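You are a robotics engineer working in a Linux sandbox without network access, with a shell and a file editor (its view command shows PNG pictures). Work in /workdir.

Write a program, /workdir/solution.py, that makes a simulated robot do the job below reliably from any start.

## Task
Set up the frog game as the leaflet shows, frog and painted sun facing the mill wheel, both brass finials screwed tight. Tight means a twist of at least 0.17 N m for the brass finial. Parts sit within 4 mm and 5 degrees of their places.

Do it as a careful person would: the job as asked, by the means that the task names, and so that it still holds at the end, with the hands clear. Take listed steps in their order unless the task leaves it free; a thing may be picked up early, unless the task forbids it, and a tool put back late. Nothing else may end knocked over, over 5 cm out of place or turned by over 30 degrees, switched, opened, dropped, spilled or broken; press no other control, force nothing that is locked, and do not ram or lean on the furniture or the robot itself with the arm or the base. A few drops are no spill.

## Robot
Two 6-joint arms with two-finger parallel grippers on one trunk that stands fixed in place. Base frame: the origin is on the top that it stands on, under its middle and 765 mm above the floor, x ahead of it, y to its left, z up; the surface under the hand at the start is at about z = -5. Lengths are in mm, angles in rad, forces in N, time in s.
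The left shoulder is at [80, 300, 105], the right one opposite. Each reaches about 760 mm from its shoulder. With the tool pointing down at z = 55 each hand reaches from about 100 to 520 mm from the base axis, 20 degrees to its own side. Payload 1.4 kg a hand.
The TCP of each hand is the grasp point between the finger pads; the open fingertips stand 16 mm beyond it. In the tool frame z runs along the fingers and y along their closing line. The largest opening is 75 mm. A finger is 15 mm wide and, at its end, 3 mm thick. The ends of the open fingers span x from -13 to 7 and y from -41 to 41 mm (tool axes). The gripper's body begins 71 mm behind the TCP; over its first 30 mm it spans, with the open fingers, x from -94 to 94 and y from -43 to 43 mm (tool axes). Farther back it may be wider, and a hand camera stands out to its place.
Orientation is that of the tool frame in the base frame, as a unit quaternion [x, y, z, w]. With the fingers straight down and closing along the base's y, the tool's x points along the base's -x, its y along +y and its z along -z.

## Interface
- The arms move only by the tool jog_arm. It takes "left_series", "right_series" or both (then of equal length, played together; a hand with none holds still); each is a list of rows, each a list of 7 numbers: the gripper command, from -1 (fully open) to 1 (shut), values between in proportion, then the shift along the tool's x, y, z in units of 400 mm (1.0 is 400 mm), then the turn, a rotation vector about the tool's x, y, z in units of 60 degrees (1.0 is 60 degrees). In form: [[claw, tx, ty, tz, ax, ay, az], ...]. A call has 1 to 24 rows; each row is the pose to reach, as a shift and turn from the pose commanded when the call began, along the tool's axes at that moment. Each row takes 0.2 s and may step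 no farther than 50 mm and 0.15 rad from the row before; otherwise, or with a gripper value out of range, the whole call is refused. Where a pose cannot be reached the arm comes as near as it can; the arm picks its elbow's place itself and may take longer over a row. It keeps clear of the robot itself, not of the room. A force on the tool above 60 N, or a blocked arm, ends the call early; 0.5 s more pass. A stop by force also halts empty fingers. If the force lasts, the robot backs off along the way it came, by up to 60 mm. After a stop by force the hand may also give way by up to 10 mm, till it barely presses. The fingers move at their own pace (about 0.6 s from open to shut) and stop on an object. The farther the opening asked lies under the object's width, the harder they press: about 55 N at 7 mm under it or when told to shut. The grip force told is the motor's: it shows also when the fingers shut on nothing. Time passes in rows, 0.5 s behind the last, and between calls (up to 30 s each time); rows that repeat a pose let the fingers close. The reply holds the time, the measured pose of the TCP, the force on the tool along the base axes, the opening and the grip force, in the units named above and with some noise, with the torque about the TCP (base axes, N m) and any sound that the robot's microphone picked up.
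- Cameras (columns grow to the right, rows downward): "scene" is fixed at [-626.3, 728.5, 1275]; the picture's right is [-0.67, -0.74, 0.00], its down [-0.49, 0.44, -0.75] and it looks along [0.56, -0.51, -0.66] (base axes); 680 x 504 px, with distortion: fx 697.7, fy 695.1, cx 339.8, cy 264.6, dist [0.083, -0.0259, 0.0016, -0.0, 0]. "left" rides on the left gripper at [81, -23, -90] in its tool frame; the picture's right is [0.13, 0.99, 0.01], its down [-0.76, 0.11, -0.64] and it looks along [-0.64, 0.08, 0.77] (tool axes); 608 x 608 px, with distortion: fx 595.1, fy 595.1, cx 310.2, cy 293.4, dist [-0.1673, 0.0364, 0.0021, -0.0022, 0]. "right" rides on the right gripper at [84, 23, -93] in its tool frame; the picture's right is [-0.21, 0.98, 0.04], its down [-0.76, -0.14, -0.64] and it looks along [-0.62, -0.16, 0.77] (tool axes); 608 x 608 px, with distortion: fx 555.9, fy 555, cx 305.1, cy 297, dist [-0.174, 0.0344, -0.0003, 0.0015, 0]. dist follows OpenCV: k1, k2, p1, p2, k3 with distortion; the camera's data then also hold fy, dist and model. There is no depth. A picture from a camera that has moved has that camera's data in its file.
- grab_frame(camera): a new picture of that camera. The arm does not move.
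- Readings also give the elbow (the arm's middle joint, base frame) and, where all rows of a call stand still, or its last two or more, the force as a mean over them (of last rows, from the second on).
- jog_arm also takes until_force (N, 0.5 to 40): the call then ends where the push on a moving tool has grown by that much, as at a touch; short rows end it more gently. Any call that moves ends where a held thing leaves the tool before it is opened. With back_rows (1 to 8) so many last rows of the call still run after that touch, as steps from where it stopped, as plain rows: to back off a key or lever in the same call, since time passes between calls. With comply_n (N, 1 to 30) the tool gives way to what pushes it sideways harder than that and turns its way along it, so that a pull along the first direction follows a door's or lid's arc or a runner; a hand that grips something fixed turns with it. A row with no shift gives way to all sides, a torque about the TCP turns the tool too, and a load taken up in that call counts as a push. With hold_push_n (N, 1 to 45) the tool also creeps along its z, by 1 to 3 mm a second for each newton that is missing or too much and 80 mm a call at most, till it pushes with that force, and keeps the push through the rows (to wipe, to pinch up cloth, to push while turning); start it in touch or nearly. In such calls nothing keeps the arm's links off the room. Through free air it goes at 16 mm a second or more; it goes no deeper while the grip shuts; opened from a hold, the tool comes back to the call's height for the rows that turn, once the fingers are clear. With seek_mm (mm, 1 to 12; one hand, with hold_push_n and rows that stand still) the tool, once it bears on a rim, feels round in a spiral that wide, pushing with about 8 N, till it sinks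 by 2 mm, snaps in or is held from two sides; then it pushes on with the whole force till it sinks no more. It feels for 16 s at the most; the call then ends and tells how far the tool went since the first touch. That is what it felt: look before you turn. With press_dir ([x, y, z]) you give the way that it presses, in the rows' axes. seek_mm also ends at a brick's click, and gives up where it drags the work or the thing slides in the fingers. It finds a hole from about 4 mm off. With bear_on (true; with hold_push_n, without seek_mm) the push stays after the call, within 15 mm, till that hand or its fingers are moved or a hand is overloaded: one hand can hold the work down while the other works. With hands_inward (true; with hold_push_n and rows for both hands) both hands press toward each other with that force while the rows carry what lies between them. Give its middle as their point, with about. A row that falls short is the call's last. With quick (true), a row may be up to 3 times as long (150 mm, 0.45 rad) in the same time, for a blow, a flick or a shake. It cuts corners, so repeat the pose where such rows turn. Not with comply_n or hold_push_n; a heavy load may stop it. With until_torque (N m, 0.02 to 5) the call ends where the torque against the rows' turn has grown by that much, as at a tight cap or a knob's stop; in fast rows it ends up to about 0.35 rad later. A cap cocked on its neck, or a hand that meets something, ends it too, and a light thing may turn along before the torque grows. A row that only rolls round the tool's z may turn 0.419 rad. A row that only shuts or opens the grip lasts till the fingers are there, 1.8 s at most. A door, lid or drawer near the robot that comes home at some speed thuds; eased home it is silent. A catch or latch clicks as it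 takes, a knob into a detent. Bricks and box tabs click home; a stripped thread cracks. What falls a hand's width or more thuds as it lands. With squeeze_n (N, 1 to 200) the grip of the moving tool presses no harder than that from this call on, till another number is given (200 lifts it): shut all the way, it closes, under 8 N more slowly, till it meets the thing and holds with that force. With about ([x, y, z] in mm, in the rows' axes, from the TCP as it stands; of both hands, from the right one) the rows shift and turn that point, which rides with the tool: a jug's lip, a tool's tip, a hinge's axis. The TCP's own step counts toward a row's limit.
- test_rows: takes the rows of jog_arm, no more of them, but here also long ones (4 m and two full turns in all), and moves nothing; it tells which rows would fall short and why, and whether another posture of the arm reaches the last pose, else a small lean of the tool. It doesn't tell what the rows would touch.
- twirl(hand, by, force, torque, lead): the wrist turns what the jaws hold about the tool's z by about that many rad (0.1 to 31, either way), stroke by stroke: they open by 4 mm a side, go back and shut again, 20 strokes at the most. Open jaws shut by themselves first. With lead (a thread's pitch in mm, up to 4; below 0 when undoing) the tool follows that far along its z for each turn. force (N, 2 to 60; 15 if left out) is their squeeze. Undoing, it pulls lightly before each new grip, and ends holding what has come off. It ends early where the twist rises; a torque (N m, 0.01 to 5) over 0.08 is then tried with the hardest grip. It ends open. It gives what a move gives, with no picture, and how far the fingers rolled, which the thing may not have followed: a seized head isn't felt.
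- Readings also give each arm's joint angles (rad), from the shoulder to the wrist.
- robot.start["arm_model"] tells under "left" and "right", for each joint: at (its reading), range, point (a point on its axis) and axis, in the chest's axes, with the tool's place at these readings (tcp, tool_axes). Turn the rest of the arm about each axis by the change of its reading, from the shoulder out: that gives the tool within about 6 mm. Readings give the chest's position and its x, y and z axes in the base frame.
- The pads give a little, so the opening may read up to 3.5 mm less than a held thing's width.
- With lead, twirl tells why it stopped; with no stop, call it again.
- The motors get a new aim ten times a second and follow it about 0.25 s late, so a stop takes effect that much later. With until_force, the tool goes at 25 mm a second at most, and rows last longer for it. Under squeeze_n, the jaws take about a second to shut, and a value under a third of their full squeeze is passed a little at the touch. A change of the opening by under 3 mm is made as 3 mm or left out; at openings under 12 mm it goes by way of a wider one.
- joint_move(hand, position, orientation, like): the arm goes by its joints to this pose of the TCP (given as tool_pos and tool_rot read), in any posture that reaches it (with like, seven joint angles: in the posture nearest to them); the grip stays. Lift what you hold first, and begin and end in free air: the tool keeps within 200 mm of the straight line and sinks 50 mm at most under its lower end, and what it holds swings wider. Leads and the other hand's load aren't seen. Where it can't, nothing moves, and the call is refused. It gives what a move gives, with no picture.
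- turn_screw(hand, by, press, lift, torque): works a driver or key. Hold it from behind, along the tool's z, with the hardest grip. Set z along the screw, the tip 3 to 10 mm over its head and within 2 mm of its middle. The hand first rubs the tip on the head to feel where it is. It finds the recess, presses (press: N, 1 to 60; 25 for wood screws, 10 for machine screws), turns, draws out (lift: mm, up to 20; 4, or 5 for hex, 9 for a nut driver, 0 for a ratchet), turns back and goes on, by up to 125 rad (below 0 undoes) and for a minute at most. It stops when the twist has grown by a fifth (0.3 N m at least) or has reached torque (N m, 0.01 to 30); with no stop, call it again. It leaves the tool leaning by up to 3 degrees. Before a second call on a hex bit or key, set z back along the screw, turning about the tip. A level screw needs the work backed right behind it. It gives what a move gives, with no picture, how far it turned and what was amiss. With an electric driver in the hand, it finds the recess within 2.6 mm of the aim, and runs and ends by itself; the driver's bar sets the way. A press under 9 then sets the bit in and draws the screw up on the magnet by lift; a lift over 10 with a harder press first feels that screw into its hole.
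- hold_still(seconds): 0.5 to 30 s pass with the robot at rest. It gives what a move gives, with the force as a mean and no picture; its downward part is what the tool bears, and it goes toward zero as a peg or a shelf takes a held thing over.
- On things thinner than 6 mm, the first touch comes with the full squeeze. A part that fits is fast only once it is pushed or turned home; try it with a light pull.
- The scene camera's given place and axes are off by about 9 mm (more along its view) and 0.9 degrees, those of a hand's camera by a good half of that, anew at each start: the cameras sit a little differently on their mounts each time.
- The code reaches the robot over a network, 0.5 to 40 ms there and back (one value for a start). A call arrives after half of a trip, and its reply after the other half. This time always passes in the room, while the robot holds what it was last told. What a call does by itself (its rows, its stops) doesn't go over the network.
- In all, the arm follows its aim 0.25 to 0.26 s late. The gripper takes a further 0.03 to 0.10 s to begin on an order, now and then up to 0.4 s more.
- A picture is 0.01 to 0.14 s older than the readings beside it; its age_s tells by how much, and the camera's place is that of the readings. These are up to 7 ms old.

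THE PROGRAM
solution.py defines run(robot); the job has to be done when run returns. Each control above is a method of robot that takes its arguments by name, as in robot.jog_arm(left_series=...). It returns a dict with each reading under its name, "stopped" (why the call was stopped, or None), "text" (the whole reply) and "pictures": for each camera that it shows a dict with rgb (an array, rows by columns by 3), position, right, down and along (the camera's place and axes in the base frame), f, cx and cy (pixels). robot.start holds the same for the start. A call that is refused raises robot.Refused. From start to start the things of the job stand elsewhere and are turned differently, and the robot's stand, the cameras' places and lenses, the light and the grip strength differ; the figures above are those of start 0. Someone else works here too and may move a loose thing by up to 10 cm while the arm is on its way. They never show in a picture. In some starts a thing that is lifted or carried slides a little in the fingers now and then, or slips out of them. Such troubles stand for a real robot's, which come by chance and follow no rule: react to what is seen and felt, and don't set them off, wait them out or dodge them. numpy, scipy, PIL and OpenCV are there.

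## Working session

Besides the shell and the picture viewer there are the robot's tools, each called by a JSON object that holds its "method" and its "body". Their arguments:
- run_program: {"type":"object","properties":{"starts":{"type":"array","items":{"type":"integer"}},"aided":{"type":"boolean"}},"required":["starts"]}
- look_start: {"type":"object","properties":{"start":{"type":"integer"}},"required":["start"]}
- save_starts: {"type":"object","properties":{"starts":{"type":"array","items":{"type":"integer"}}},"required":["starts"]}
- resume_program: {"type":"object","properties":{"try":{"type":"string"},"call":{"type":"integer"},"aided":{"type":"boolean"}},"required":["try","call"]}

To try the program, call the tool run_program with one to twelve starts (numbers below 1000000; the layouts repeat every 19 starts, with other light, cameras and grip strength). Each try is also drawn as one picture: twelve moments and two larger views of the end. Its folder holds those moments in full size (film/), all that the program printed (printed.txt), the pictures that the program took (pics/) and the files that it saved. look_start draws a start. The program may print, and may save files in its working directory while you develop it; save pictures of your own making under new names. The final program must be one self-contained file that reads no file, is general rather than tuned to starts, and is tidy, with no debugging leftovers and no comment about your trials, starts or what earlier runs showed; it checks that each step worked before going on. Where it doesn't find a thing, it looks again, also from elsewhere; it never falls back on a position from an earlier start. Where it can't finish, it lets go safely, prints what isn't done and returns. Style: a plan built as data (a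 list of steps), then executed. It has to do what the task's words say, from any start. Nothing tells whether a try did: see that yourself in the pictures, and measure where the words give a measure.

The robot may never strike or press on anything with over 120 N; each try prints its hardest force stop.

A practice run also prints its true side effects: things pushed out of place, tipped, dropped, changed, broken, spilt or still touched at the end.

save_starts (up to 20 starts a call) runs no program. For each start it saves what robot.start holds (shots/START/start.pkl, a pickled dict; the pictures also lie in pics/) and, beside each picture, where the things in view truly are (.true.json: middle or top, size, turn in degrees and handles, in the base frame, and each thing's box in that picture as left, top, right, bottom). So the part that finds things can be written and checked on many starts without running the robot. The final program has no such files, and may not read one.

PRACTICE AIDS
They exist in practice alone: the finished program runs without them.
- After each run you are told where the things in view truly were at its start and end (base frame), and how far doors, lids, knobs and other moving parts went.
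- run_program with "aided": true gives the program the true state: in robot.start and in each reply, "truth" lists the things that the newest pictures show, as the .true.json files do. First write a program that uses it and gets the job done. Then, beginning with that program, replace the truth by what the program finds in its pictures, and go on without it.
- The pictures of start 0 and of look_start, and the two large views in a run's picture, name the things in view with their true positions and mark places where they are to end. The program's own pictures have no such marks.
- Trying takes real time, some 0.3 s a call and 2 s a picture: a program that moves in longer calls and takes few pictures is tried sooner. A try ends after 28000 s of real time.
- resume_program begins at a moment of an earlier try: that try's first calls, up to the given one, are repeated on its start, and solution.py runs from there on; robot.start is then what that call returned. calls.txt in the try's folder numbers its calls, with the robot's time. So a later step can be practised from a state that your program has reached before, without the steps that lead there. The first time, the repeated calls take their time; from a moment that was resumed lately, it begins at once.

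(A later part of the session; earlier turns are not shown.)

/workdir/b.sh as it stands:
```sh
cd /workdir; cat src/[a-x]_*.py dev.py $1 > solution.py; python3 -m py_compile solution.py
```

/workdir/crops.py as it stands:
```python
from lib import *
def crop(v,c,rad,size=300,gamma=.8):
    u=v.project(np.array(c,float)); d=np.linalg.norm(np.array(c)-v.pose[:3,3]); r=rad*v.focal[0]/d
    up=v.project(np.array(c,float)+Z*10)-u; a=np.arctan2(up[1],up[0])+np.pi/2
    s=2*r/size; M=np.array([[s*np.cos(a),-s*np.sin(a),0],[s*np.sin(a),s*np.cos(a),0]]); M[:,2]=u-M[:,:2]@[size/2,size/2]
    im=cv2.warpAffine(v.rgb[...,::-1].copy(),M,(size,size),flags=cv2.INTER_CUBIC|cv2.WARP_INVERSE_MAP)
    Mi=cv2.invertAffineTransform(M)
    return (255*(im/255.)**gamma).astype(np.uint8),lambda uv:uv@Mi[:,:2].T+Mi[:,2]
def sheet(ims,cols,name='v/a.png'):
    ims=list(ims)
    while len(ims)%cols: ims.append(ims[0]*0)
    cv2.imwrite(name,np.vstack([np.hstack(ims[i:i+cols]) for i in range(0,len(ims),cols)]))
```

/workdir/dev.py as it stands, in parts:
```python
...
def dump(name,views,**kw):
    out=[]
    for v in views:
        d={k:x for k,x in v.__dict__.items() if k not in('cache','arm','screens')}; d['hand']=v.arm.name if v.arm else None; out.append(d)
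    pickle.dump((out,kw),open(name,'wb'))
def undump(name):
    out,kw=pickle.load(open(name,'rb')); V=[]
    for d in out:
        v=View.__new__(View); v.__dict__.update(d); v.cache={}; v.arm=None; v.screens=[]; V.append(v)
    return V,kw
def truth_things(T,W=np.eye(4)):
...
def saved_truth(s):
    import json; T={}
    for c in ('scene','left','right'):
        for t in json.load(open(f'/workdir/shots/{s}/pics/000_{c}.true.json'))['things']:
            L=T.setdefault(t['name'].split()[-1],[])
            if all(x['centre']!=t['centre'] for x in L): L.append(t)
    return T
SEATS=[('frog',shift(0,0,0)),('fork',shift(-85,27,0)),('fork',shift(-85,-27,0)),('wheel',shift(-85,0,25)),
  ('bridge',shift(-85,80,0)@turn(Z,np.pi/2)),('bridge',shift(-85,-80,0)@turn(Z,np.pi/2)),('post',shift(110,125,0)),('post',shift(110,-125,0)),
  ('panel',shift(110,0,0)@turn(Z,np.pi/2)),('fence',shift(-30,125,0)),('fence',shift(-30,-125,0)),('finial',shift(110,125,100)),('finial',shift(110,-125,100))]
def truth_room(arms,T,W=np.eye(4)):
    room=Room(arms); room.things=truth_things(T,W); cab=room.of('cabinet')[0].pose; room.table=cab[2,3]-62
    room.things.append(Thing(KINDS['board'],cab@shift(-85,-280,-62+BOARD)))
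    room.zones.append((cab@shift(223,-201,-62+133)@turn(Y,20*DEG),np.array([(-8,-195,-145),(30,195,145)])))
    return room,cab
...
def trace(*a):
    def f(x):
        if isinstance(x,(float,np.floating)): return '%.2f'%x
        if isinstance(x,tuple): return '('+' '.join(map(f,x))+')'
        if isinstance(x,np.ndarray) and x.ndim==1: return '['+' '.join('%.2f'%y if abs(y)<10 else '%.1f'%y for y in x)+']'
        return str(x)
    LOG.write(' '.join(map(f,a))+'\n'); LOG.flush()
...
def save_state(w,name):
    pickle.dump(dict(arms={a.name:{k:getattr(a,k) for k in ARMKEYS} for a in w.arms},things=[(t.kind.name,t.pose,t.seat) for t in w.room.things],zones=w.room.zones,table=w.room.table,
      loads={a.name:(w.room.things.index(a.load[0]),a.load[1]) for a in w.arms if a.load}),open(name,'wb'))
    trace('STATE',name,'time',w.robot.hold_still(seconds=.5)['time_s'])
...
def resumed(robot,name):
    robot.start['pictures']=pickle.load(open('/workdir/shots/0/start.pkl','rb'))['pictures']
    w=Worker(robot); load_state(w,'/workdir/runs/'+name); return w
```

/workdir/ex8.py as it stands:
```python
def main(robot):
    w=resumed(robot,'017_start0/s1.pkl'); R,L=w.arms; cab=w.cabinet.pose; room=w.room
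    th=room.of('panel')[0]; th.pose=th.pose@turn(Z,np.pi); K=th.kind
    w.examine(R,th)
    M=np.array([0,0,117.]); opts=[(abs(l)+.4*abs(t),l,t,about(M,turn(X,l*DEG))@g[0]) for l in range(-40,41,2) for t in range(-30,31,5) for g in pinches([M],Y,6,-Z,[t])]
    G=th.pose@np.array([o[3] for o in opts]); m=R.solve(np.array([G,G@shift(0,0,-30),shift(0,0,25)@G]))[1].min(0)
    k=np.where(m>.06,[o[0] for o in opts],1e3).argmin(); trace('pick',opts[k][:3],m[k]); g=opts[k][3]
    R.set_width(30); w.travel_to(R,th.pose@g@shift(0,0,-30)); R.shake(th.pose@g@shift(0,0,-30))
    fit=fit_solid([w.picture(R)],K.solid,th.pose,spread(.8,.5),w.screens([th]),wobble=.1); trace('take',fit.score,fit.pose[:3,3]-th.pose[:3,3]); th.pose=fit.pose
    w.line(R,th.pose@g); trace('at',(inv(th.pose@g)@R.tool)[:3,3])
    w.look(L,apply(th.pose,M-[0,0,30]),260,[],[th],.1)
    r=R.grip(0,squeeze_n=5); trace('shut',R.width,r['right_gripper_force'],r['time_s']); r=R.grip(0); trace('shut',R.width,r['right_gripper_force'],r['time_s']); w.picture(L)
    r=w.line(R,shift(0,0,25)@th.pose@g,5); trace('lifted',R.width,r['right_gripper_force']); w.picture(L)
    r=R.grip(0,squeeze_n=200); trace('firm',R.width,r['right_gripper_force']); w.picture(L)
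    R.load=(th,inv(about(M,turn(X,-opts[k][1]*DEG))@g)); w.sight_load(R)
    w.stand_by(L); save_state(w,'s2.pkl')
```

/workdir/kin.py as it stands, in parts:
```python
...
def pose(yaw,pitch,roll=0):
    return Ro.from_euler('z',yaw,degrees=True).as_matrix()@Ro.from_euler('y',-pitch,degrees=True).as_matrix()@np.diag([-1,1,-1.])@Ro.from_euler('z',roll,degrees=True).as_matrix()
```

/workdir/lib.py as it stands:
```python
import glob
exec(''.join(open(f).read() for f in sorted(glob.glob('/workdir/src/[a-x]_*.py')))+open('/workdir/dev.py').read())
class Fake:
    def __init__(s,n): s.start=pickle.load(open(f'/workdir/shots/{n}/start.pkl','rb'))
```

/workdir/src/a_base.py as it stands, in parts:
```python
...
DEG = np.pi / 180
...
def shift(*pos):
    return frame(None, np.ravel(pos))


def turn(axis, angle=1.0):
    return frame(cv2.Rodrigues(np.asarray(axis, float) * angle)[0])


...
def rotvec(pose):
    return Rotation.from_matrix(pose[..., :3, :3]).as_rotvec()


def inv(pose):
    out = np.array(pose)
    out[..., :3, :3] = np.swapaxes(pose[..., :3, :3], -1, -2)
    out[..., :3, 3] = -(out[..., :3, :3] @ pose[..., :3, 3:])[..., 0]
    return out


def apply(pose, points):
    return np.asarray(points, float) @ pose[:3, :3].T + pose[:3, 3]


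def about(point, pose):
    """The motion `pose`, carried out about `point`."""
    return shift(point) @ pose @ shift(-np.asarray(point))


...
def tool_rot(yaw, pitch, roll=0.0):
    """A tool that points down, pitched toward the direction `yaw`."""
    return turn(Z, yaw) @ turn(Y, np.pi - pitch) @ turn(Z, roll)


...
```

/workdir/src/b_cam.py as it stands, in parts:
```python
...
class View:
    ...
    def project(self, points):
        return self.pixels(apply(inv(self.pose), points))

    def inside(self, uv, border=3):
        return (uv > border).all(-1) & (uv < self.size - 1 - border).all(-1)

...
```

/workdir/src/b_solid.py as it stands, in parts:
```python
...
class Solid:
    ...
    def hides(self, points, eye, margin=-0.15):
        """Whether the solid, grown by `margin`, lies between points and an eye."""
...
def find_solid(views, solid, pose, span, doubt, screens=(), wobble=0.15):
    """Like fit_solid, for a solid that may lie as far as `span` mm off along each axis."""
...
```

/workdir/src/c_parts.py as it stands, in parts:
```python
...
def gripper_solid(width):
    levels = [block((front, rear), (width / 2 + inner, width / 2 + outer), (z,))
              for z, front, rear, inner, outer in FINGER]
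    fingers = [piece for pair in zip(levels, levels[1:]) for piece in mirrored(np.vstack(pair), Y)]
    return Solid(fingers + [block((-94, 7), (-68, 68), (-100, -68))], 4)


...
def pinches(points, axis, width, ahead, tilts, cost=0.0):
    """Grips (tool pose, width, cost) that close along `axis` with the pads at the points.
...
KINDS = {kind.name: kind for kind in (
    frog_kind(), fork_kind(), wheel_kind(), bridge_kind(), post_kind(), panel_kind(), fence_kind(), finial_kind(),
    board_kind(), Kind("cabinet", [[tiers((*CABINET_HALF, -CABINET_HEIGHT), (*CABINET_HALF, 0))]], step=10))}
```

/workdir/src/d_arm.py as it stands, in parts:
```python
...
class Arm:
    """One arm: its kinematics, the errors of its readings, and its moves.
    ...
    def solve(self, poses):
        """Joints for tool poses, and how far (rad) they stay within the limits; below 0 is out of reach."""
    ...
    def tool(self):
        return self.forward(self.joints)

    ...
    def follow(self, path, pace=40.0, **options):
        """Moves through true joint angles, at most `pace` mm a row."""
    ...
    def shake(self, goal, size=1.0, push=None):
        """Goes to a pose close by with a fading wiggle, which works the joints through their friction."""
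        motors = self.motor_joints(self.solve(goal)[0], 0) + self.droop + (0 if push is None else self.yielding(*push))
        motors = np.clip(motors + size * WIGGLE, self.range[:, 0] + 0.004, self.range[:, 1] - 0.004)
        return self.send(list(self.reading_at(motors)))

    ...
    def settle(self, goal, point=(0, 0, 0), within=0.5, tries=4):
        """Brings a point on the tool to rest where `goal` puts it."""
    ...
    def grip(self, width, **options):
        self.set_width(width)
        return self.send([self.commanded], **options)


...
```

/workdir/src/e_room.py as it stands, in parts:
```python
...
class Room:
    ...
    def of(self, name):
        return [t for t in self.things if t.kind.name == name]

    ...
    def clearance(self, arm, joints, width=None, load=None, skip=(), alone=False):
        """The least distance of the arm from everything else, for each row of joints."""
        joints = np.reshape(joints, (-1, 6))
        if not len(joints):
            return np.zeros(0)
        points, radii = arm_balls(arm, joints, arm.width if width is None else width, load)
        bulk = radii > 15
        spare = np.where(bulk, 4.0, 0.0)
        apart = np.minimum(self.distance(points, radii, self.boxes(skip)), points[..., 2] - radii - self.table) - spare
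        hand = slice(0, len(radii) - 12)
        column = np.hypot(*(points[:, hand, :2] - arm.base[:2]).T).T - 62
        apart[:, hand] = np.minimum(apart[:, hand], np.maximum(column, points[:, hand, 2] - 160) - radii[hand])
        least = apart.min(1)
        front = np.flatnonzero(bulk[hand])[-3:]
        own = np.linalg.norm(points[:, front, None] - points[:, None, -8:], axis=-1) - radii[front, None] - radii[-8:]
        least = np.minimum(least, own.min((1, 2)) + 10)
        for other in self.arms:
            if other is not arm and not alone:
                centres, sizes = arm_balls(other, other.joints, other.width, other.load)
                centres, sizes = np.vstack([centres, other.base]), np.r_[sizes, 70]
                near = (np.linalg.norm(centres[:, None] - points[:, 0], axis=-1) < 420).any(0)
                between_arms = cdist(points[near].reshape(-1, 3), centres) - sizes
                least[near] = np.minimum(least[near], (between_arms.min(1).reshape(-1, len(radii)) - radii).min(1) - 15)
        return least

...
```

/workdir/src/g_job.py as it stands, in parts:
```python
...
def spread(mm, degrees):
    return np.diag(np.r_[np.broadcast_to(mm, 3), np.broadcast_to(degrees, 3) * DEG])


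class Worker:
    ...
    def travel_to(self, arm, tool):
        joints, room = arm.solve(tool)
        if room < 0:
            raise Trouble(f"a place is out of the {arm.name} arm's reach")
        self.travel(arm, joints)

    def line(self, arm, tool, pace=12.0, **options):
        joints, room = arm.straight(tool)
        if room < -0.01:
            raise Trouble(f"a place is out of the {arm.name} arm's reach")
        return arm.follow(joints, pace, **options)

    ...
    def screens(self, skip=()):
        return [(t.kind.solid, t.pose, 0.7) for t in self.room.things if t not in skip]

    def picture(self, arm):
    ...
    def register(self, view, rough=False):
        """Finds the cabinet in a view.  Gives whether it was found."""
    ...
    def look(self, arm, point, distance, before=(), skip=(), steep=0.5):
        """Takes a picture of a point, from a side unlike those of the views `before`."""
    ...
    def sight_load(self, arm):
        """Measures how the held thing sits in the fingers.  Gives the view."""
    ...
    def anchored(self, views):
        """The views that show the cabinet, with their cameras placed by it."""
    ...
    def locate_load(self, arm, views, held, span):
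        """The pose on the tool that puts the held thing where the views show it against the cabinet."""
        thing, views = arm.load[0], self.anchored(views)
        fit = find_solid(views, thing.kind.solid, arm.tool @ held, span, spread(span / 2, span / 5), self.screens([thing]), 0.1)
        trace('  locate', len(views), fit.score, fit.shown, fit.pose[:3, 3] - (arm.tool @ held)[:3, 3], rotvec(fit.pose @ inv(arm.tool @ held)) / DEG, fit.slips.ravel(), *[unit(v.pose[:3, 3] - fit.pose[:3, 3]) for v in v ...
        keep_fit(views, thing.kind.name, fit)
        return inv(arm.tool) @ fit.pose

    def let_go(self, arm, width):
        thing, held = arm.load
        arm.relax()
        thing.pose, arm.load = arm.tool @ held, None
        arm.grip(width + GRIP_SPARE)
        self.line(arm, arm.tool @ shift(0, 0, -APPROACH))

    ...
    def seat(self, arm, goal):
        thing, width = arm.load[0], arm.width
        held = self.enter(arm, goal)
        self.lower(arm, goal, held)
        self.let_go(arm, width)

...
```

{"method": "resume_program", "body": {"try": "017_start0", "call": 290}}

```text
start 0: the program ran to its end; ended at 472 s after 14 calls; force stops 0; side effects: none; picture: runs/018_start0/film.png
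truly, at the start (base frame, mm): frog game cabinet middle [431.0, -191.0, 26.0], turned -88.0 degrees; grooved post middle [227.0, -6.0, 73.0], turned 91.0 degrees; side fence middle [289.0, 118.0, 59.0], turned -86.0 degrees; mill fork middle [364.0, -384.0, 30.0], turned -88.0 degrees; arched bridge middle [198.0, -594.0, 10.0], turned -136.0 degrees; grooved post middle [367.0, 3.0, 73.0], turned 94.0 degrees; side fence middle [293.0, 58.0, 59.0], turned -86.0 degrees; mill fork middle [358.0, -420.0, 29.0], turned 8.0 degrees; arched bridge middle [337.0, -570.0, 12.0], turned 53.0 degrees; sun panel middle [295.0, 172.0, 70.0], turned -171.0 degrees; mill wheel middle [502.0, -530.0, 20.0], turned -81.0 degrees; brass frog middle [258.0, -418.0, 38.0], turned 92.0 degrees; brass finial middle [513.0, -435.0, 20.0], turned 106.0 degrees; brass finial middle [231.0, -364.0, 20.0], turned 125.0 degrees; unsealed sauce bottle middle [527.0, 358.0, 102.0], turned 55.0 degrees; frog board middle [357.0, -474.0, 11.0], turned -88.0 degrees
truly, at the end (base frame, mm): frog game cabinet middle [431.0, -191.0, 26.0], turned -88.0 degrees; grooved post middle [536.0, -62.0, 97.0], turned 3.0 degrees; side fence middle [289.0, 118.0, 59.0], turned -86.0 degrees; arched bridge middle [198.0, -594.0, 10.0], turned -136.0 degrees; grooved post middle [546.0, -311.0, 97.0], turned 92.0 degrees; side fence middle [293.0, 58.0, 59.0], turned -86.0 degrees; mill fork middle [358.0, -420.0, 29.0], turned 8.0 degrees; arched bridge middle [337.0, -570.0, 12.0], turned 53.0 degrees; sun panel middle [295.0, 172.0, 70.0], turned -171.0 degrees; mill wheel middle [502.0, -530.0, 20.0], turned -81.0 degrees; brass frog middle [258.0, -418.0, 38.0], turned 92.0 degrees; brass finial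 middle [513.0, -435.0, 20.0], turned 106.0 degrees; fence board middle [291.0, 88.0, 14.0], turned -86.0 degrees; capper bell middle [347.0, 496.0, 260.0], slid to -0.0 (shut 0.0, open 20.0); unsealed sauce bottle middle [527.0, 358.0, 102.0], turned 55.0 degrees; crown capper middle [347.0, 511.0, 180.0], turned 2.0 degrees
truly, parts that move: capper bell slides from 0 (shut) to 20 (open) mm: -0 at the start, -0 to -0 on the way, -0 at the end
Traceback (most recent call last):
  File "solution.py", line 1581, in run
    try: main(robot)
         ~~~~^^^^^^^
  File "solution.py", line 1594, in main
    R.set_width(30); w.travel_to(R,th.pose@g@shift(0,0,-30)); R.shake(th.pose@g@shift(0,0,-30))
                     ~~~~~~~~~~~^^^^^^^^^^^^^^^^^^^^^^^^^^^^
  File "solution.py", line 1249, in travel_to
    self.travel(arm, joints)
    ~~~~~~~~~~~^^^^^^^^^^^^^
  File "solution.py", line 1243, in travel
    raise Trouble(f"the {arm.name} arm finds no way")
<run_path>.Trouble: the right arm finds no way
```

```bash
cd /workdir; head -3 runs/018_start0/log.txt; sed -i 's/    R.set_width(30); w.travel_to/    w.travel_to(L,shift(150,470,260)@tool_rot(1.1,.7)); R.set_width(30); trace(room.clearance(R,R.solve(th.pose@g@shift(0,0,-30))[0],30)); w.travel_to/' ex8.py; sh b.sh ex8.py
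```

```text
examine panel 0.84 1405.84 (10.95 0.04) [2.36 -0.20 1.58 -2.05 1.93 1.04]
pick (10.00 0 -25) 0.10
travel cut short right time_s: 470.4
```

{"method": "resume_program", "body": {"try": "017_start0", "call": 290}}

```text
start 0: the program ran to its end; ended at 477 s after 16 calls; force stops 0; side effects: none; picture: runs/019_start0/film.png
truly, at the start (base frame, mm): frog game cabinet middle [431.0, -191.0, 26.0], turned -88.0 degrees; grooved post middle [227.0, -6.0, 73.0], turned 91.0 degrees; side fence middle [289.0, 118.0, 59.0], turned -86.0 degrees; mill fork middle [364.0, -384.0, 30.0], turned -88.0 degrees; arched bridge middle [198.0, -594.0, 10.0], turned -136.0 degrees; grooved post middle [367.0, 3.0, 73.0], turned 94.0 degrees; side fence middle [293.0, 58.0, 59.0], turned -86.0 degrees; mill fork middle [358.0, -420.0, 29.0], turned 8.0 degrees; arched bridge middle [337.0, -570.0, 12.0], turned 53.0 degrees; sun panel middle [295.0, 172.0, 70.0], turned -171.0 degrees; mill wheel middle [502.0, -530.0, 20.0], turned -81.0 degrees; brass frog middle [258.0, -418.0, 38.0], turned 92.0 degrees; brass finial middle [513.0, -435.0, 20.0], turned 106.0 degrees; brass finial middle [231.0, -364.0, 20.0], turned 125.0 degrees; unsealed sauce bottle middle [527.0, 358.0, 102.0], turned 55.0 degrees; frog board middle [357.0, -474.0, 11.0], turned -88.0 degrees
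truly, at the end (base frame, mm): frog game cabinet middle [431.0, -191.0, 26.0], turned -88.0 degrees; grooved post middle [536.0, -62.0, 97.0], turned 3.0 degrees; side fence middle [289.0, 118.0, 59.0], turned -86.0 degrees; arched bridge middle [198.0, -594.0, 10.0], turned -136.0 degrees; grooved post middle [546.0, -311.0, 97.0], turned 92.0 degrees; side fence middle [293.0, 58.0, 59.0], turned -86.0 degrees; mill fork middle [358.0, -420.0, 29.0], turned 8.0 degrees; arched bridge middle [337.0, -570.0, 12.0], turned 53.0 degrees; sun panel middle [295.0, 172.0, 70.0], turned -171.0 degrees; mill wheel middle [502.0, -530.0, 20.0], turned -81.0 degrees; brass frog middle [258.0, -418.0, 38.0], turned 92.0 degrees; brass finial middle [513.0, -435.0, 20.0], turned 106.0 degrees; fence board middle [291.0, 88.0, 14.0], turned -86.0 degrees; capper bell middle [347.0, 496.0, 260.0], slid to -0.0 (shut 0.0, open 20.0); crown capper middle [347.0, 511.0, 180.0], turned 2.0 degrees; unsealed sauce bottle middle [527.0, 358.0, 102.0], turned 55.0 degrees
truly, parts that move: capper bell slides from 0 (shut) to 20 (open) mm: -0 at the start, -0 to -0 on the way, -0 at the end
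ck (most recent call last):
  File "solution.py", line 1581, in run
    try: main(robot)
         ~~~~^^^^^^^
  File "solution.py", line 1597, in main
    w.look(L,apply(th.pose,M-[0,0,30]),260,[],[th],.1)
    ~~~~~~^^^^^^^^^^^^^^^^^^^^^^^^^^^^^^^^^^^^^^^^^^^^
  File "solution.py", line 1309, in look
    self.visit(arm, np.vstack(options), np.concatenate(costs))
    ~~~~~~~~~~^^^^^^^^^^^^^^^^^^^^^^^^^^^^^^^^^^^^^^^^^^^^^^^^
  File "solution.py", line 1265, in visit
    raise Trouble(f"the {arm.name} arm finds no place to look from")
<run_path>.Trouble: the left arm finds no place to look from
```

```bash
cd /workdir; for r in 018 019; do grep -vE "^(left|right|chest)_? ?(tool|wrist|ft|width|grip|joint a|elbow|pos|axes)" runs/${r}_start0/log.txt | grep -v "^ " | cut -c1-330 | head -12; done; grep -E "joint angles|tool_pos" runs/018_start0/log.txt | head -4; grep -E "joint angles|tool_pos" runs/019_start0/log.txt | head -8
```

```text
examine panel 0.84 1405.84 (10.95 0.04) [2.36 -0.20 1.58 -2.05 1.93 1.04]
pick (10.00 0 -25) 0.10
travel cut short right time_s: 470.4
right hand out of reach, approached as far as the arm can: row 5 (row 5: the arm would meet the other arm; short by 11.0 mm and 0.122 rad)
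right joints allow a turn about the tool's z of: [0.0, -0.175]
travel cut short right time_s: 471.1
right hand out of reach, approached as far as the arm can: row 1 (row 1: the arm would meet the other arm; short by 10.0 mm and 0.07 rad)
right joints allow a turn about the tool's z of: [0.0, -0.175]
travel cut short right time_s: 471.9
right hand out of reach, approached as far as the arm can: row 1 (row 1: the arm would meet the other arm; short by 18.0 mm and 0.14 rad)
right joints allow a turn about the tool's z of: [0.0, -0.175]
Traceback (most recent call last):
examine panel 0.85 1403.54 (11.26 0.04) [2.72 -0.19 1.33 -1.90 1.44 1.25]
pick (10.00 0 -25) 0.10
[7.37]
take 0.91 [2.02 -2.46 -0.58]
at [-0.92 -0.31 -0.94]
Traceback (most recent call last):
<run_path>.Trouble: the left arm finds no place to look from

left_tool_pos: [199.6, 297.3, 276.2]
left_joint angles: [-0.131, -0.796, 0.0, 1.772, 1.388, 1.388, -0.215]
right_tool_pos: [284.0, 153.6, 174.6]
right_joint angles: [1.318, 0.709, 0.0, 0.817, 1.374, 1.969, -1.826]
```

```bash
cd /workdir; sed -i 's/for t in range(-30,31,5)/for t in [0]/; /w.look(L,apply/d; s/w.picture(L)/w.picture(R)/; s/w.stand_by(L); save_state/save_state/' ex8.py; sed -i 's/- radii).min(1) - 15)/- radii).min(1) - 45)/' src/e_room.py; sh b.sh ex8.py
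```

```text
(no output)
```

{"method": "resume_program", "body": {"try": "017_start0", "call": 290}}

```text
start 0: the program ran to its end; ended at 471 s after 22 calls; force stops 0; side effects: none; picture: runs/020_start0/film.png
truly, at the start (base frame, mm): frog game cabinet middle [431.0, -191.0, 26.0], turned -88.0 degrees; grooved post middle [227.0, -6.0, 73.0], turned 91.0 degrees; side fence middle [289.0, 118.0, 59.0], turned -86.0 degrees; mill fork middle [364.0, -384.0, 30.0], turned -88.0 degrees; arched bridge middle [198.0, -594.0, 10.0], turned -136.0 degrees; grooved post middle [367.0, 3.0, 73.0], turned 94.0 degrees; side fence middle [293.0, 58.0, 59.0], turned -86.0 degrees; mill fork middle [358.0, -420.0, 29.0], turned 8.0 degrees; arched bridge middle [337.0, -570.0, 12.0], turned 53.0 degrees; sun panel middle [295.0, 172.0, 70.0], turned -171.0 degrees; mill wheel middle [502.0, -530.0, 20.0], turned -81.0 degrees; brass frog middle [258.0, -418.0, 38.0], turned 92.0 degrees; brass finial middle [513.0, -435.0, 20.0], turned 106.0 degrees; brass finial middle [231.0, -364.0, 20.0], turned 125.0 degrees; unsealed sauce bottle middle [527.0, 358.0, 102.0], turned 55.0 degrees; frog board middle [357.0, -474.0, 11.0], turned -88.0 degrees
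truly, at the end (base frame, mm): frog game cabinet middle [431.0, -191.0, 26.0], turned -88.0 degrees; grooved post middle [536.0, -62.0, 97.0], turned 3.0 degrees; side fence middle [289.0, 118.0, 59.0], turned -86.0 degrees; mill fork middle [364.0, -384.0, 30.0], turned -88.0 degrees; arched bridge middle [198.0, -594.0, 10.0], turned -136.0 degrees; grooved post middle [546.0, -311.0, 97.0], turned 92.0 degrees; side fence middle [293.0, 58.0, 59.0], turned -86.0 degrees; mill fork middle [358.0, -420.0, 29.0], turned 8.0 degrees; arched bridge middle [337.0, -570.0, 12.0], turned 53.0 degrees; sun panel middle [294.0, 172.0, 70.0], turned -171.0 degrees; mill wheel middle [502.0, -530.0, 20.0], turned -81.0 degrees; brass frog middle [258.0, -418.0, 38.0], turned 92.0 degrees; fence board middle [291.0, 88.0, 14.0], turned -86.0 degrees; capper bell middle [347.0, 496.0, 260.0], slid to -0.0 (shut 0.0, open 20.0); crown capper middle [347.0, 511.0, 180.0], turned 2.0 degrees; capper lever middle [346.0, 526.0, 502.0], turned to -80.0 degrees (shut -80.0, open 20.0)
truly, parts that move: capper bell slides from 0 (shut) to 20 (open) mm: -0 at the start, -0 to -0 on the way, -0 at the end; capper lever turns from -80 (shut) to 20 (open) degrees: -80 at the start, -80 to -80 on the way, -80 at the end
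```

```bash
cd /workdir; cat runs/020_start0/log.txt | cut -c1-200; tail -1 runs/020_start0/calls.txt
```

```text
examine panel 0.85 1274.94 (10.63 0.04) [3.47 -0.72 1.17 -2.20 0.62 -0.36]
pick (30.00 30 0) 0.11
[19.5]
take 0.93 [0.53 0.09 1.00]
at [1.33 1.70 -1.70]
shut 15.70 8.70 465.60
shut 15.70 8.90 466.40
lifted 0.00 26.20
firm 0.00 26.80
  load panel 0.23 241.07 [0.40 0.78 2.73] [0.94 2.47 -0.69]
STATE s2.pkl time 470.60
312 470.6 s hold_still
```

```bash
cd /workdir; cat > t11.py <<'E'
from lib import *
def top(x): return 95+30*np.sqrt(max(1-(x/90)**2,0))
for s in range(19):
    F=Fake(s); R,L=Arm(F,'right'),Arm(F,'left'); room,cab=truth_room([R,L],saved_truth(s)); seat=cab@SEATS[8][1]; p=room.of('panel')[0].pose
    txt='%2d sun%+d'%(s,np.sign(p[1,1]))
    for x in (0,30):
      xx=-x*np.sign(p[0,0]); M=np.array([xx,0,top(xx)-8]); out=[]
      for t in range(0,71,10):
        for side,g in enumerate(pinches([M],Y,6,-Z,[-t*np.sign(p[0,0])])):
            g=g[0]; ls=np.arange(0,60,2)
            G=p@np.array([about(M,turn(X,np.sign(p[1,1])*l*DEG))@g for l in ls]); a=R.solve(np.array([G,shift(0,0,20)@G]))[1].min(0)>.04
            G=seat@np.array([about(M,turn(X,-l*DEG))@g for l in ls]); b=R.solve(shift(0,0,92)@G)[1]>.04
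            if a.any() and b.any(): out.append((t,side,ls[a][0],ls[b][0]))
      best={}
      for t,side,a,b in out:
          if t not in best or a<best[t][0]: best[t]=(a,b)
      txt+=' | '+' '.join('%d:%d/%d'%(t,*v) for t,v in best.items())
    print(txt)
E
python3 t11.py
```

```text
 0 sun+1 | 0:30/34 10:24/32 20:16/30 30:10/30 40:2/28 50:0/28 60:0/30 70:0/36 | 0:24/32 10:18/30 20:2/28 30:0/28 40:0/30 50:0/32 60:0/38 70:26/52
 1 sun+1 | 0:28/34 10:12/30 20:6/28 30:0/28 40:0/26 50:0/28 60:0/30 70:0/34 | 0:16/30 10:10/30 20:6/28 30:0/28 40:0/30 50:0/30 60:0/36 70:0/50
 2 sun-1 | 0:36/38 10:28/38 20:20/40 30:12/42 40:4/44 | 0:30/38 10:22/38 20:16/40 30:8/44 40:0/48
 3 sun-1 | 0:18/28 10:10/28 20:2/28 30:0/30 40:0/32 50:0/38 60:32/54 | 0:14/28 10:6/28 20:0/30 30:0/32 40:0/36 50:0/46
 4 sun+1 | 0:14/26 10:2/26 20:0/26 30:0/28 40:0/30 50:0/36 60:0/48 | 0:6/26 10:0/28 20:0/28 30:0/30 40:0/34 50:0/42 60:0/58
 5 sun+1 | 0:24/32 10:20/30 20:16/28 30:10/28 40:6/28 50:0/28 60:0/30 70:0/38 | 0:22/30 10:18/30 20:14/30 30:10/30 40:6/30 50:0/32 60:0/36 70:0/50
 6 sun+1 | 0:18/30 10:10/30 20:2/30 30:0/32 40:0/36 50:0/40 60:14/52 | 0:14/30 10:0/32 20:0/32 30:0/36 40:0/40 50:0/46
 7 sun+1 | 0:40/38 10:32/36 20:22/32 30:6/32 40:0/34 50:4/34 60:0/34 70:0/40 | 0:34/36 10:14/34 20:10/34 30:4/34 40:0/36 50:0/40 60:0/46
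 8 sun-1 | 0:36/32 10:26/34 20:18/34 30:10/38 40:2/40 50:36/58 | 0:30/32 10:20/34 20:14/36 30:6/40 40:0/54
 9 sun+1 | 0:24/30 10:18/30 20:10/30 30:0/34 40:0/38 50:0/38 60:20/54 | 0:20/30 10:4/32 20:0/34 30:0/36 40:0/40 50:0/48
10 sun-1 | 0:28/28 10:22/30 20:4/36 30:0/40 40:0/46 50:0/58 | 0:22/28 10:8/34 20:4/38 30:0/44 40:0/52
11 sun+1 | 0:26/30 10:10/28 20:4/26 30:0/26 40:0/26 50:0/28 60:0/32 70:4/46 | 0:14/28 10:8/28 20:4/28 30:0/28 40:0/30 50:0/32 60:0/40
12 sun-1 | 0:20/32 10:14/32 20:6/32 30:0/34 40:0/36 50:0/42 | 0:16/30 10:2/34 20:0/36 30:0/36 40:0/40 50:0/54
13 sun+1 | 0:22/30 10:12/30 20:4/30 30:0/32 40:0/34 50:0/36 60:36/50 | 0:16/30 10:8/30 20:2/32 30:0/32 40:0/36 50:0/40
14 sun-1 | 0:6/26 10:2/26 20:0/28 30:0/28 40:0/32 50:0/42 | 0:6/26 10:0/28 20:0/28 30:0/32 40:0/46 50:0/50
15 sun+1 | 0:20/32 10:12/32 20:6/32 30:0/38 40:0/42 50:0/46 | 0:16/32 10:2/34 20:0/38 30:0/42 40:0/46 50:0/56
16 sun+1 | 0:50/36 10:40/34 20:30/32 30:22/32 40:16/30 50:6/30 60:0/32 70:0/36 | 0:42/34 10:34/32 20:26/32 30:18/32 40:10/32 50:2/32 60:0/34 70:44/56
17 sun-1 | 0:18/30 10:14/32 20:10/34 30:6/36 40:2/40 50:0/50 | 0:16/32 10:12/32 20:10/36 30:6/40 40:2/46 50:0/56
18 sun+1 | 0:28/34 10:20/34 20:12/34 30:6/36 40:0/36 50:0/40 60:24/58 | 0:22/34 10:14/34 20:0/38 30:0/40 40:0/44 50:0/52
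```

```bash
cd /workdir; sed -i 's/for t in \[0\]/for t in range(-40,41,5)/; s/squeeze_n=5/squeeze_n=200/' ex8.py; cat >> ex8.py <<'E'
    seat=cab@SEATS[8][1]; held=R.load[1]
    def leaning(theta,h): return seat@shift(0,0,h)@turn(X,-theta)
    lam=next(l for l in np.arange(0,50)*DEG if R.solve(leaning(l,114)@inv(held))[1]>.06); trace('lam',lam/DEG)
    w.travel_to(R,leaning(lam,112)@inv(held)); views=[w.sight_load(R)]; views=views*w.register(views[0])
    for k in range(2): views.append(w.look(L,apply(cab,[90,40,60]),330,views,[w.cabinet],.25))
    held=w.locate_load(R,views,R.load[1],6)
    for p in room.of('post'):
        f=find_solid(w.anchored(views),p.kind.solid,p.pose,1,spread((.3,.3,.1),(.1,.1,1.5)),w.screens([p]),.1); trace('post',f.score,f.shown,(inv(cab)@f.pose)[:3,3],rotvec(f.pose@inv(p.pose))/DEG)
    for k in range(3):
        R.settle(leaning(lam,107)@inv(held),held[:3,3],.7,3); held=w.locate_load(R,[w.picture(R),w.picture(L)],held,1.5)
        off=inv(leaning(lam,107))@R.tool@held; trace('hover',off[:3,3],rotvec(off)/DEG)
        if abs(off[0,3])<.5: break
    save_state(w,'s3.pkl'); pickle.dump((held,lam,R.droop),open('s3b.pkl','wb'))
E
sh b.sh ex8.py
```

```text
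(no output)
```

{"method": "resume_program", "body": {"try": "017_start0", "call": 290}}

```text
start 0: the program ran to its end; ended at 508 s after 38 calls; force stops 0; side effects: sp back is still touched; picture: runs/021_start0/film.png
truly, at the start (base frame, mm): frog game cabinet middle [431.0, -191.0, 26.0], turned -88.0 degrees; grooved post middle [227.0, -6.0, 73.0], turned 91.0 degrees; side fence middle [289.0, 118.0, 59.0], turned -86.0 degrees; mill fork middle [364.0, -384.0, 30.0], turned -88.0 degrees; arched bridge middle [198.0, -594.0, 10.0], turned -136.0 degrees; grooved post middle [367.0, 3.0, 73.0], turned 94.0 degrees; side fence middle [293.0, 58.0, 59.0], turned -86.0 degrees; mill fork middle [358.0, -420.0, 29.0], turned 8.0 degrees; arched bridge middle [337.0, -570.0, 12.0], turned 53.0 degrees; sun panel middle [295.0, 172.0, 70.0], turned -171.0 degrees; mill wheel middle [502.0, -530.0, 20.0], turned -81.0 degrees; brass frog middle [258.0, -418.0, 38.0], turned 92.0 degrees; brass finial middle [513.0, -435.0, 20.0], turned 106.0 degrees; brass finial middle [231.0, -364.0, 20.0], turned 125.0 degrees; unsealed sauce bottle middle [527.0, 358.0, 102.0], turned 55.0 degrees; frog board middle [357.0, -474.0, 11.0], turned -88.0 degrees
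truly, at the end (base frame, mm): frog game cabinet middle [431.0, -191.0, 26.0], turned -88.0 degrees; grooved post middle [535.0, -62.0, 97.0], turned 3.0 degrees; side fence middle [303.0, 149.0, 59.0], turned -108.0 degrees; mill fork middle [364.0, -384.0, 30.0], turned -88.0 degrees; arched bridge middle [198.0, -594.0, 10.0], turned -136.0 degrees; grooved post middle [546.0, -311.0, 97.0], turned 92.0 degrees; side fence middle [284.0, 92.0, 59.0], turned -108.0 degrees; mill fork middle [358.0, -420.0, 29.0], turned 8.0 degrees; arched bridge middle [337.0, -570.0, 12.0], turned 53.0 degrees; sun panel middle [516.0, -188.0, 221.0], turned -88.0 degrees; mill wheel middle [502.0, -530.0, 20.0], turned -81.0 degrees; brass frog middle [258.0, -418.0, 38.0], turned 92.0 degrees; brass finial middle [513.0, -435.0, 20.0], turned 106.0 degrees; brass finial middle [231.0, -364.0, 20.0], turned 125.0 degrees; fence board middle [294.0, 120.0, 14.0], turned -108.0 degrees; frog game leaflet middle [664.0, -382.0, 128.0], turned -88.0 degrees
truly, parts that move: capper bell slides from 0 (shut) to 20 (open) mm: -0 at the start, -0 to -0 on the way, -0 at the end
```

```bash
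cd /workdir; cat runs/021_start0/log.txt | cut -c1-200; tail -1 runs/021_start0/calls.txt; cat > vw.py <<'E'
from mfit import *
V,kw=undump(f'runs/{sys.argv[1]}/views.pkl'); size=int(sys.argv[2]); ims=[]
for i in map(int,sys.argv[3:]):
    v=V[i]; up=(inv(v.pose)[:3,:3]@Z)[:2]; k=int(round(np.arctan2(up[0],-up[1])/(np.pi/2)))%4
    ims.append(cv2.resize(np.rot90(v.rgb[...,::-1],k).copy(),(size,size),interpolation=cv2.INTER_AREA))
sheet(ims,min(len(ims),1500//size))
E
python3 vw.py 021_start0 450 -1 -2 -3
```

```text
examine panel 0.86 1288.81 (11.21 0.04) [2.65 -1.38 1.24 -1.70 0.80 0.27]
pick (10.00 0 -25) 0.10
[7.59]
take 0.93 [1.26 -1.98 -0.18]
at [-1.29 0.50 1.79]
shut 5.50 54.80 469.90
shut 5.50 55.20 470.60
lifted 5.50 55.30
firm 5.50 55.40
  load panel 0.86 215.45 [0.68 -0.01 -1.66] [0.74 1.25 0.15]
STATE s2.pkl time 474.30
lam 24.00
  load panel 0.98 221.14 [0.25 0.06 -0.73] [-0.85 -0.00 -0.24]
   register right 372 391 [0.17 -0.85 -0.53]
   register right 372 391 [0.17 -0.85 -0.53]
   register left 535 574 [0.09 0.38 -1.66]
   register left 198 214 [1.12 2.00 0.67]
  locate 3 0.89 1143.89 [-0.43 -0.21 0.61] [-0.58 0.29 -0.25] [0.78 -0.13 -0.38 0.12 0.18 -0.05] [-0.33 0.13 0.94] [-0.30 0.93 0.20] [-0.98 0.18 0.13]
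   register right 370 390 [-0.00 0.00 0.01]
   register left 541 580 [-0.01 -0.03 -0.02]
   register left 199 214 [-0.03 -0.01 0.03]
post 0.85 1052.97 [110.1 124.8 -0.03] [-0.02 -0.03 0.63]
   register right 371 390 [0.00 -0.00 0.02]
   register left 541 580 [0.00 0.00 -0.00]
   register left 198 214 [-0.00 -0.00 -0.01]
post 0.81 907.61 [109.9 -124.9 -0.03] [-0.03 -0.02 -0.49]
   settle [1.99 1.23 6.86] [0.28 -1.02 0.01] -1.00
   settle [0.45 0.83 -0.09] [0.20 -0.34 0.03] -0.62
   settle [0.43 0.18 0.09] [0.21 -0.33 0.03] 1.00
   register right 365 382 [0.50 -0.70 -0.69]
   register left 202 214 [1.03 1.99 0.50]
  locate 2 0.93 741.99 [0.07 -0.07 0.13] [-0.04 -0.03 -0.09] [0.05 -0.01 0.00 -0.01]
hover [0.16 0.24 -0.00] [0.32 0.24 -0.05]
STATE s3.pkl time 508.50
328 508.5 s hold_still
```

View /workdir/v/a.png

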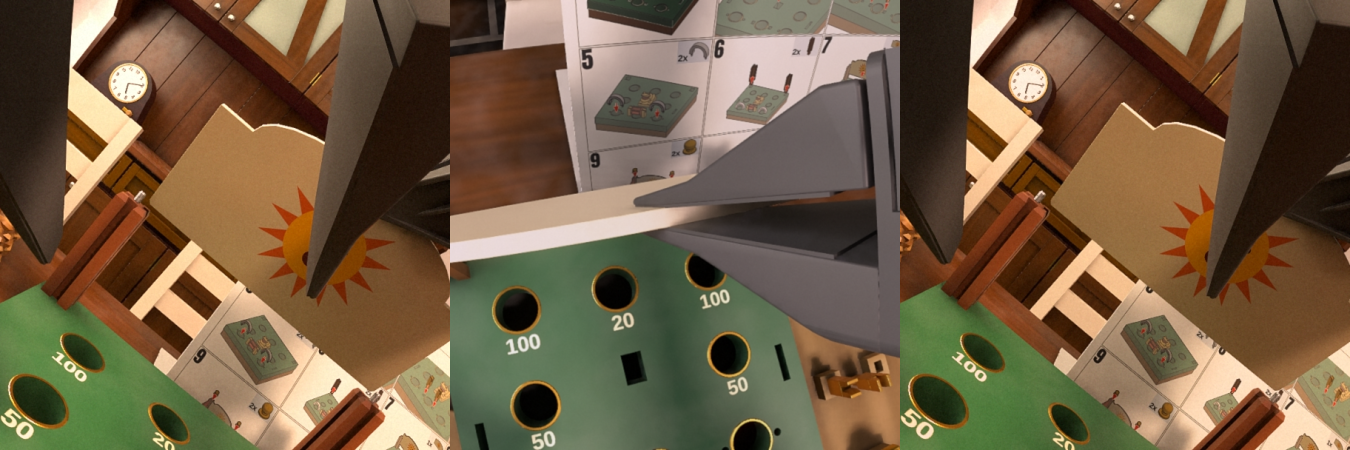

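```bash
cd /workdir; ls runs/021_start0/film; python3 vw.py 021_start0 370 3 4 5 6; sed -n 300,316p runs/021_start0/calls.txt | tr '\n' ';'
```

```text
00_438s.png
01_438s.png
02_463s.png
03_463s.png
04_463s.png
05_463s.png
06_492s.png
07_492s.png
08_492s.png
09_492s.png
10_508s.png
11_508s.png
300 462.9 s jog_arm;301 465.2 s jog_arm;302 467.7 s jog_arm;303 467.8 s grab_frame;304 468.9 s jog_arm;305 469.9 s jog_arm;306 470.6 s jog_arm;307 470.6 s grab_frame;308 472.4 s jog_arm;309 472.4 s grab_frame;310 473.1 s jog_arm;311 473.2 s grab_frame;312 473.2 s grab_frame;313 474.3 s hold_still;314 479.0 s jog_arm;315 483.6 s jog_arm;316 486.9 s jog_arm;
```

View /workdir/v/a.png

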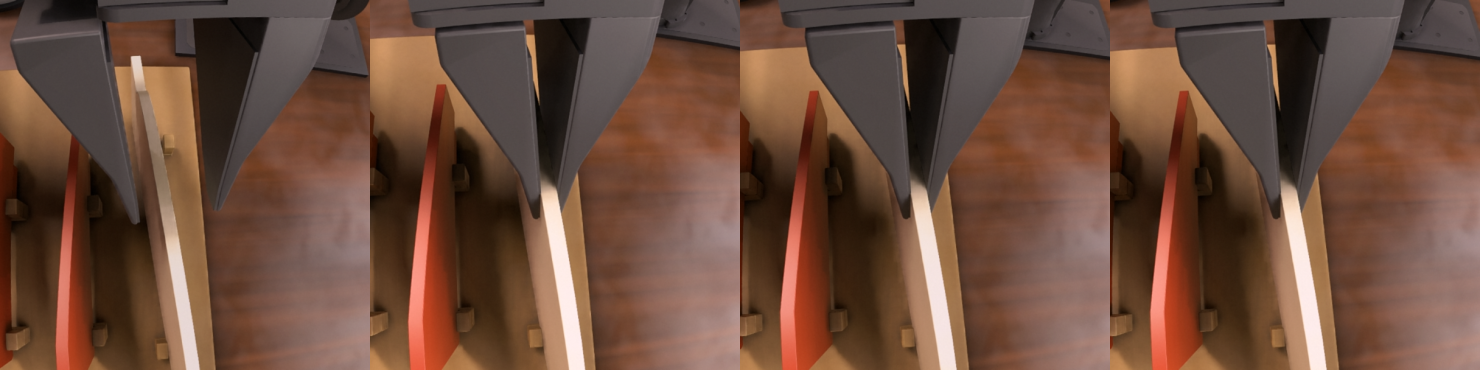

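```bash
cd /workdir; cat > t11.py <<'E'
from mfit import *
V,kw=undump('runs/021_start0/views.pkl'); st=pickle.load(open('runs/017_start0/s1.pkl','rb'))
F=[p for n,p,q in st['things'] if n=='fence']; S=KINDS['fence'].solid
for P in F:
  f=find_solid(V[:4],S,P,8,spread(3,2),wobble=.5); print(f.score,f.pose[:3,3],rotvec(f.pose)/DEG)
  for i in (4,5):
    g=find_solid([V[i]],S,f.pose,10,spread(5,3)); print(i,V[i].pose[:3,3],g.score,g.shown,g.pose[:3,3]-f.pose[:3,3],rotvec(g.pose)/DEG)
E
python3 t11.py
```

```text
0.8333372528381625 [227.5  118.15  26.97] [1.41 0.2  3.9 ]
4 [315.55 154.55 260.87] 0.8682882739486658 401.33607098336455 [ 1.43 -1.61  0.32] [1.2  0.41 3.92]
5 [317.55 159.47 264.83] 0.8655762382988295 404.8615432237924 [-5.95  0.17  1.24] [1.25 0.21 4.22]
0.7000246617051842 [231.7   59.52  25.1 ] [1.3  0.71 4.13]
4 [315.55 154.55 260.87] 0.8698534109381596 39.59123410509386 [ 1.28 -3.23  0.4 ] [2.66 0.2  4.12]
5 [317.55 159.47 264.83] 0.6331772077865347 76.00510356597748 [ 3.16 -0.72  1.33] [2.69 1.15 4.  ]
```

```bash
cd /workdir; cat > t11.py <<'E'
from mfit import *
ims=[]
for run,idx in (('010_start0',(0,2,8,10,14)),('010_start8',(0,2,8,10,14))):
    V,kw=undump(f'runs/{run}/views.pkl'); T=kw['T']; cab=kw['cab']; c=T['cabinet'][0]
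    W=cab@inv(shift(*c['centre'][:2],c['foot_top_z'][1])@turn(Z,(c['yaw']+90)*DEG))
    P=[t for t in truth_things(T,W) if t.kind.name=='panel'][0].pose; s=np.sign(P[0,0])
    for x in ((-70,70) if run[-1]=='0' else (-70,)):
        good=[v for v in V[:21] if v.inside(v.project(apply(P,[x*s,0,5])),30) and not gripper_solid(75).hides(apply(inv(v.pose@inv(kw['mounts'][v.hand])),apply(P,[[x*s,0,5]])),kw['mounts'][v.hand][:3,3],3)[0]]
        ims+=[crop(good[i],apply(P,[x*s,0,5]),35,250)[0] for i in np.linspace(0,len(good)-1,6).astype(int)]
sheet(ims,6)
E
python3 t11.py
```

```text
Traceback (most recent call last):
  File "/workdir/t11.py", line 8, in <module>
    good=[v for v in V[:21] if v.inside(v.project(apply(P,[x*s,0,5])),30) and not gripper_solid(75).hides(apply(inv(v.pose@inv(kw['mounts'][v.hand])),apply(P,[[x*s,0,5]])),kw['mounts'][v.hand][:3,3],3)[0]]
                                                                                                                           ~~~^^^^^^^^^^^^^^^^^^^^^^
  File "<string>", line 56, in inv
TypeError: tuple indices must be integers or slices, not tuple
```

View /workdir/v/a.png

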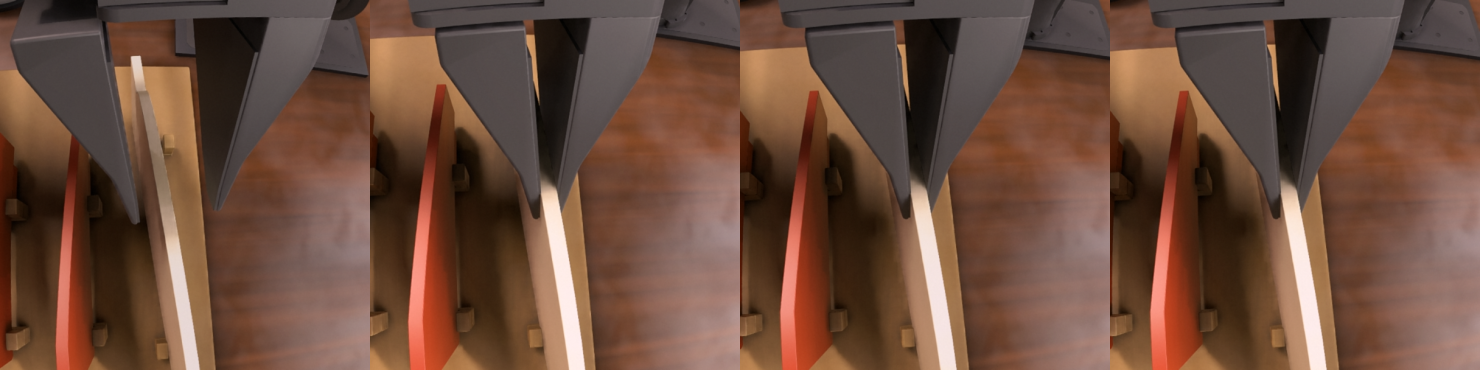

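```bash
cd /workdir; sed -i 's/ and not gripper_solid(75).*\]$/]/' t11.py; python3 t11.py
```

```text
(no output)
```

View /workdir/v/a.png

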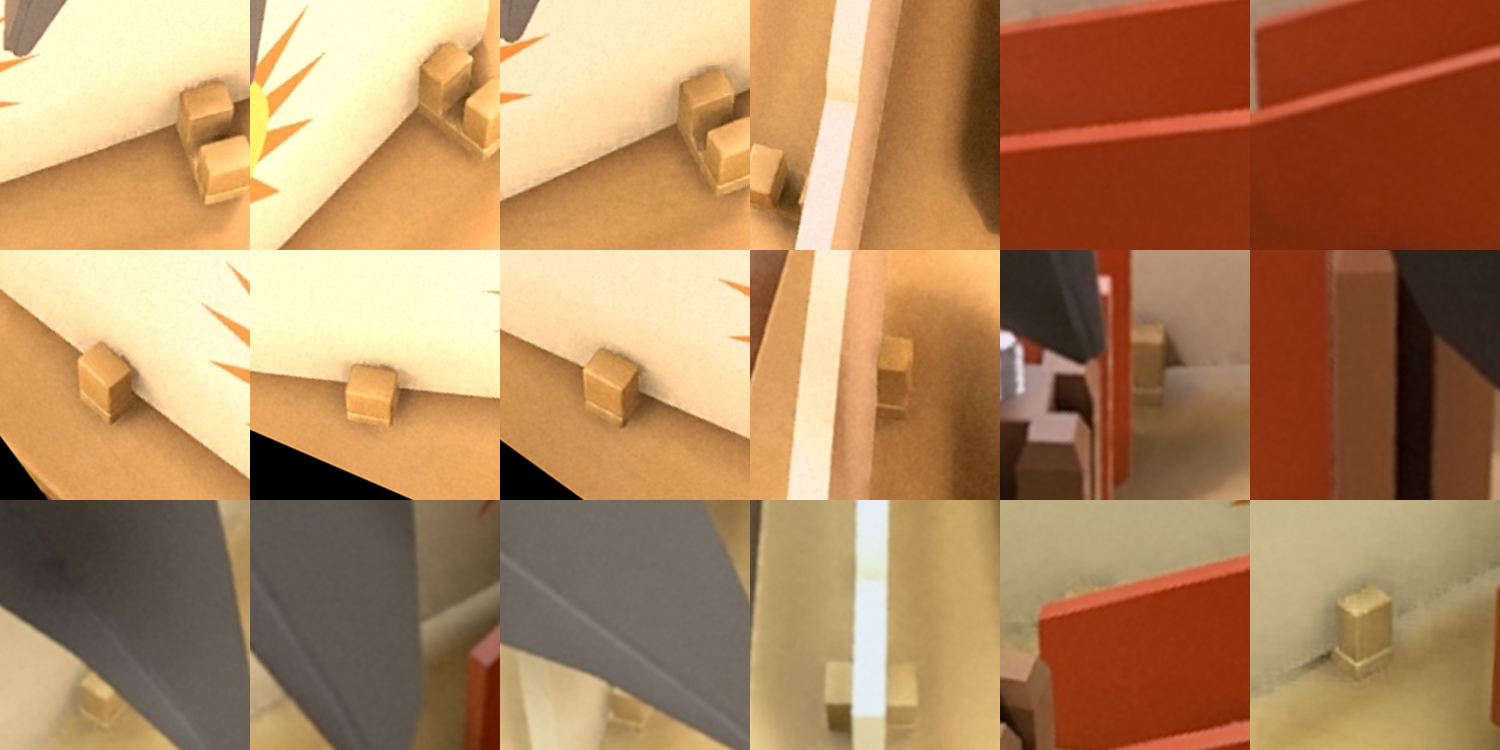

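```bash
cd /workdir; cat > ex9.py <<'E'
SQ=4
def main(robot):
    w=resumed(robot,'021_start0/s3.pkl'); R,L=w.arms; cab=w.cabinet.pose; room=w.room
    held,lam,R.droop=pickle.load(open('/workdir/runs/021_start0/s3b.pkl','rb')); seat=cab@SEATS[8][1]; th=R.load[0]; M=np.array([0,0,117.])
    def leaning(theta,h): return seat@shift(0,0,h)@turn(X,-theta)
    def tool(theta,h):
        c=np.array([leaning(theta,h)@about(M,turn(X,-l*DEG))@inv(held) for l in np.arange(0,55,.5)]); k=(R.solve(c)[1]>.05).argmax(); return c[k],k/2
    def see(tag,theta,h,r):
        V=w.anchored([w.picture(R),w.picture(L)])
        f=max((find_solid(V,th.kind.solid,leaning(theta+d*DEG,hh),6,spread(3,3),w.screens([th])) for d in(-5,0,5) for hh in (h,h-10,0)),key=lambda f:f.score); o=inv(seat)@f.pose
        trace(tag,theta/DEG,h,'|',f.score,o[:3,3],rotvec(o)/DEG,'w',R.width,r['right_gripper_force'],'tcp',(inv(f.pose)@R.tool)[:3,3],R.force,[l for l in r['text'].split('\n') if 'sound' in l or 'hear' in l],r['stopped'])
    for h in (103,99,95,92):
        r=w.line(R,leaning(lam,h)@inv(held),2); trace(h,(inv(seat)@R.tool@held)[:3,3])
    see('down',lam,95,r)
    r=R.shake(leaning(lam,92)@inv(held)); see('shaken',lam,95,r)
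    r=R.grip(0,squeeze_n=SQ); see('eased',lam,95,r)
    for stage in ([(20,93),(16,93)],[(12,92),(8,90)],[(5,88),(2,84)],[(0,78),(0,70)],[(0,60),(0,50),(0,40)],[(0,30),(0,20),(0,10)],[(0,3),(0,-3)]):
        T=[tool(t*DEG,h) for t,h in stage]; r=R.follow(R.solve([t[0] for t in T])[0],3.); see('lean%.0f'%T[-1][1],stage[-1][0]*DEG,stage[-1][1],r)
    w.let_go(R,14); see('end',0,0,r); th.pose=seat; th.seat=SEATS[8][1]; w.travel_to(L,shift(150,470,260)@tool_rot(1.1,.7)); save_state(w,'s4.pkl')
E
sh b.sh ex9.py
```

```text
(no output)
```

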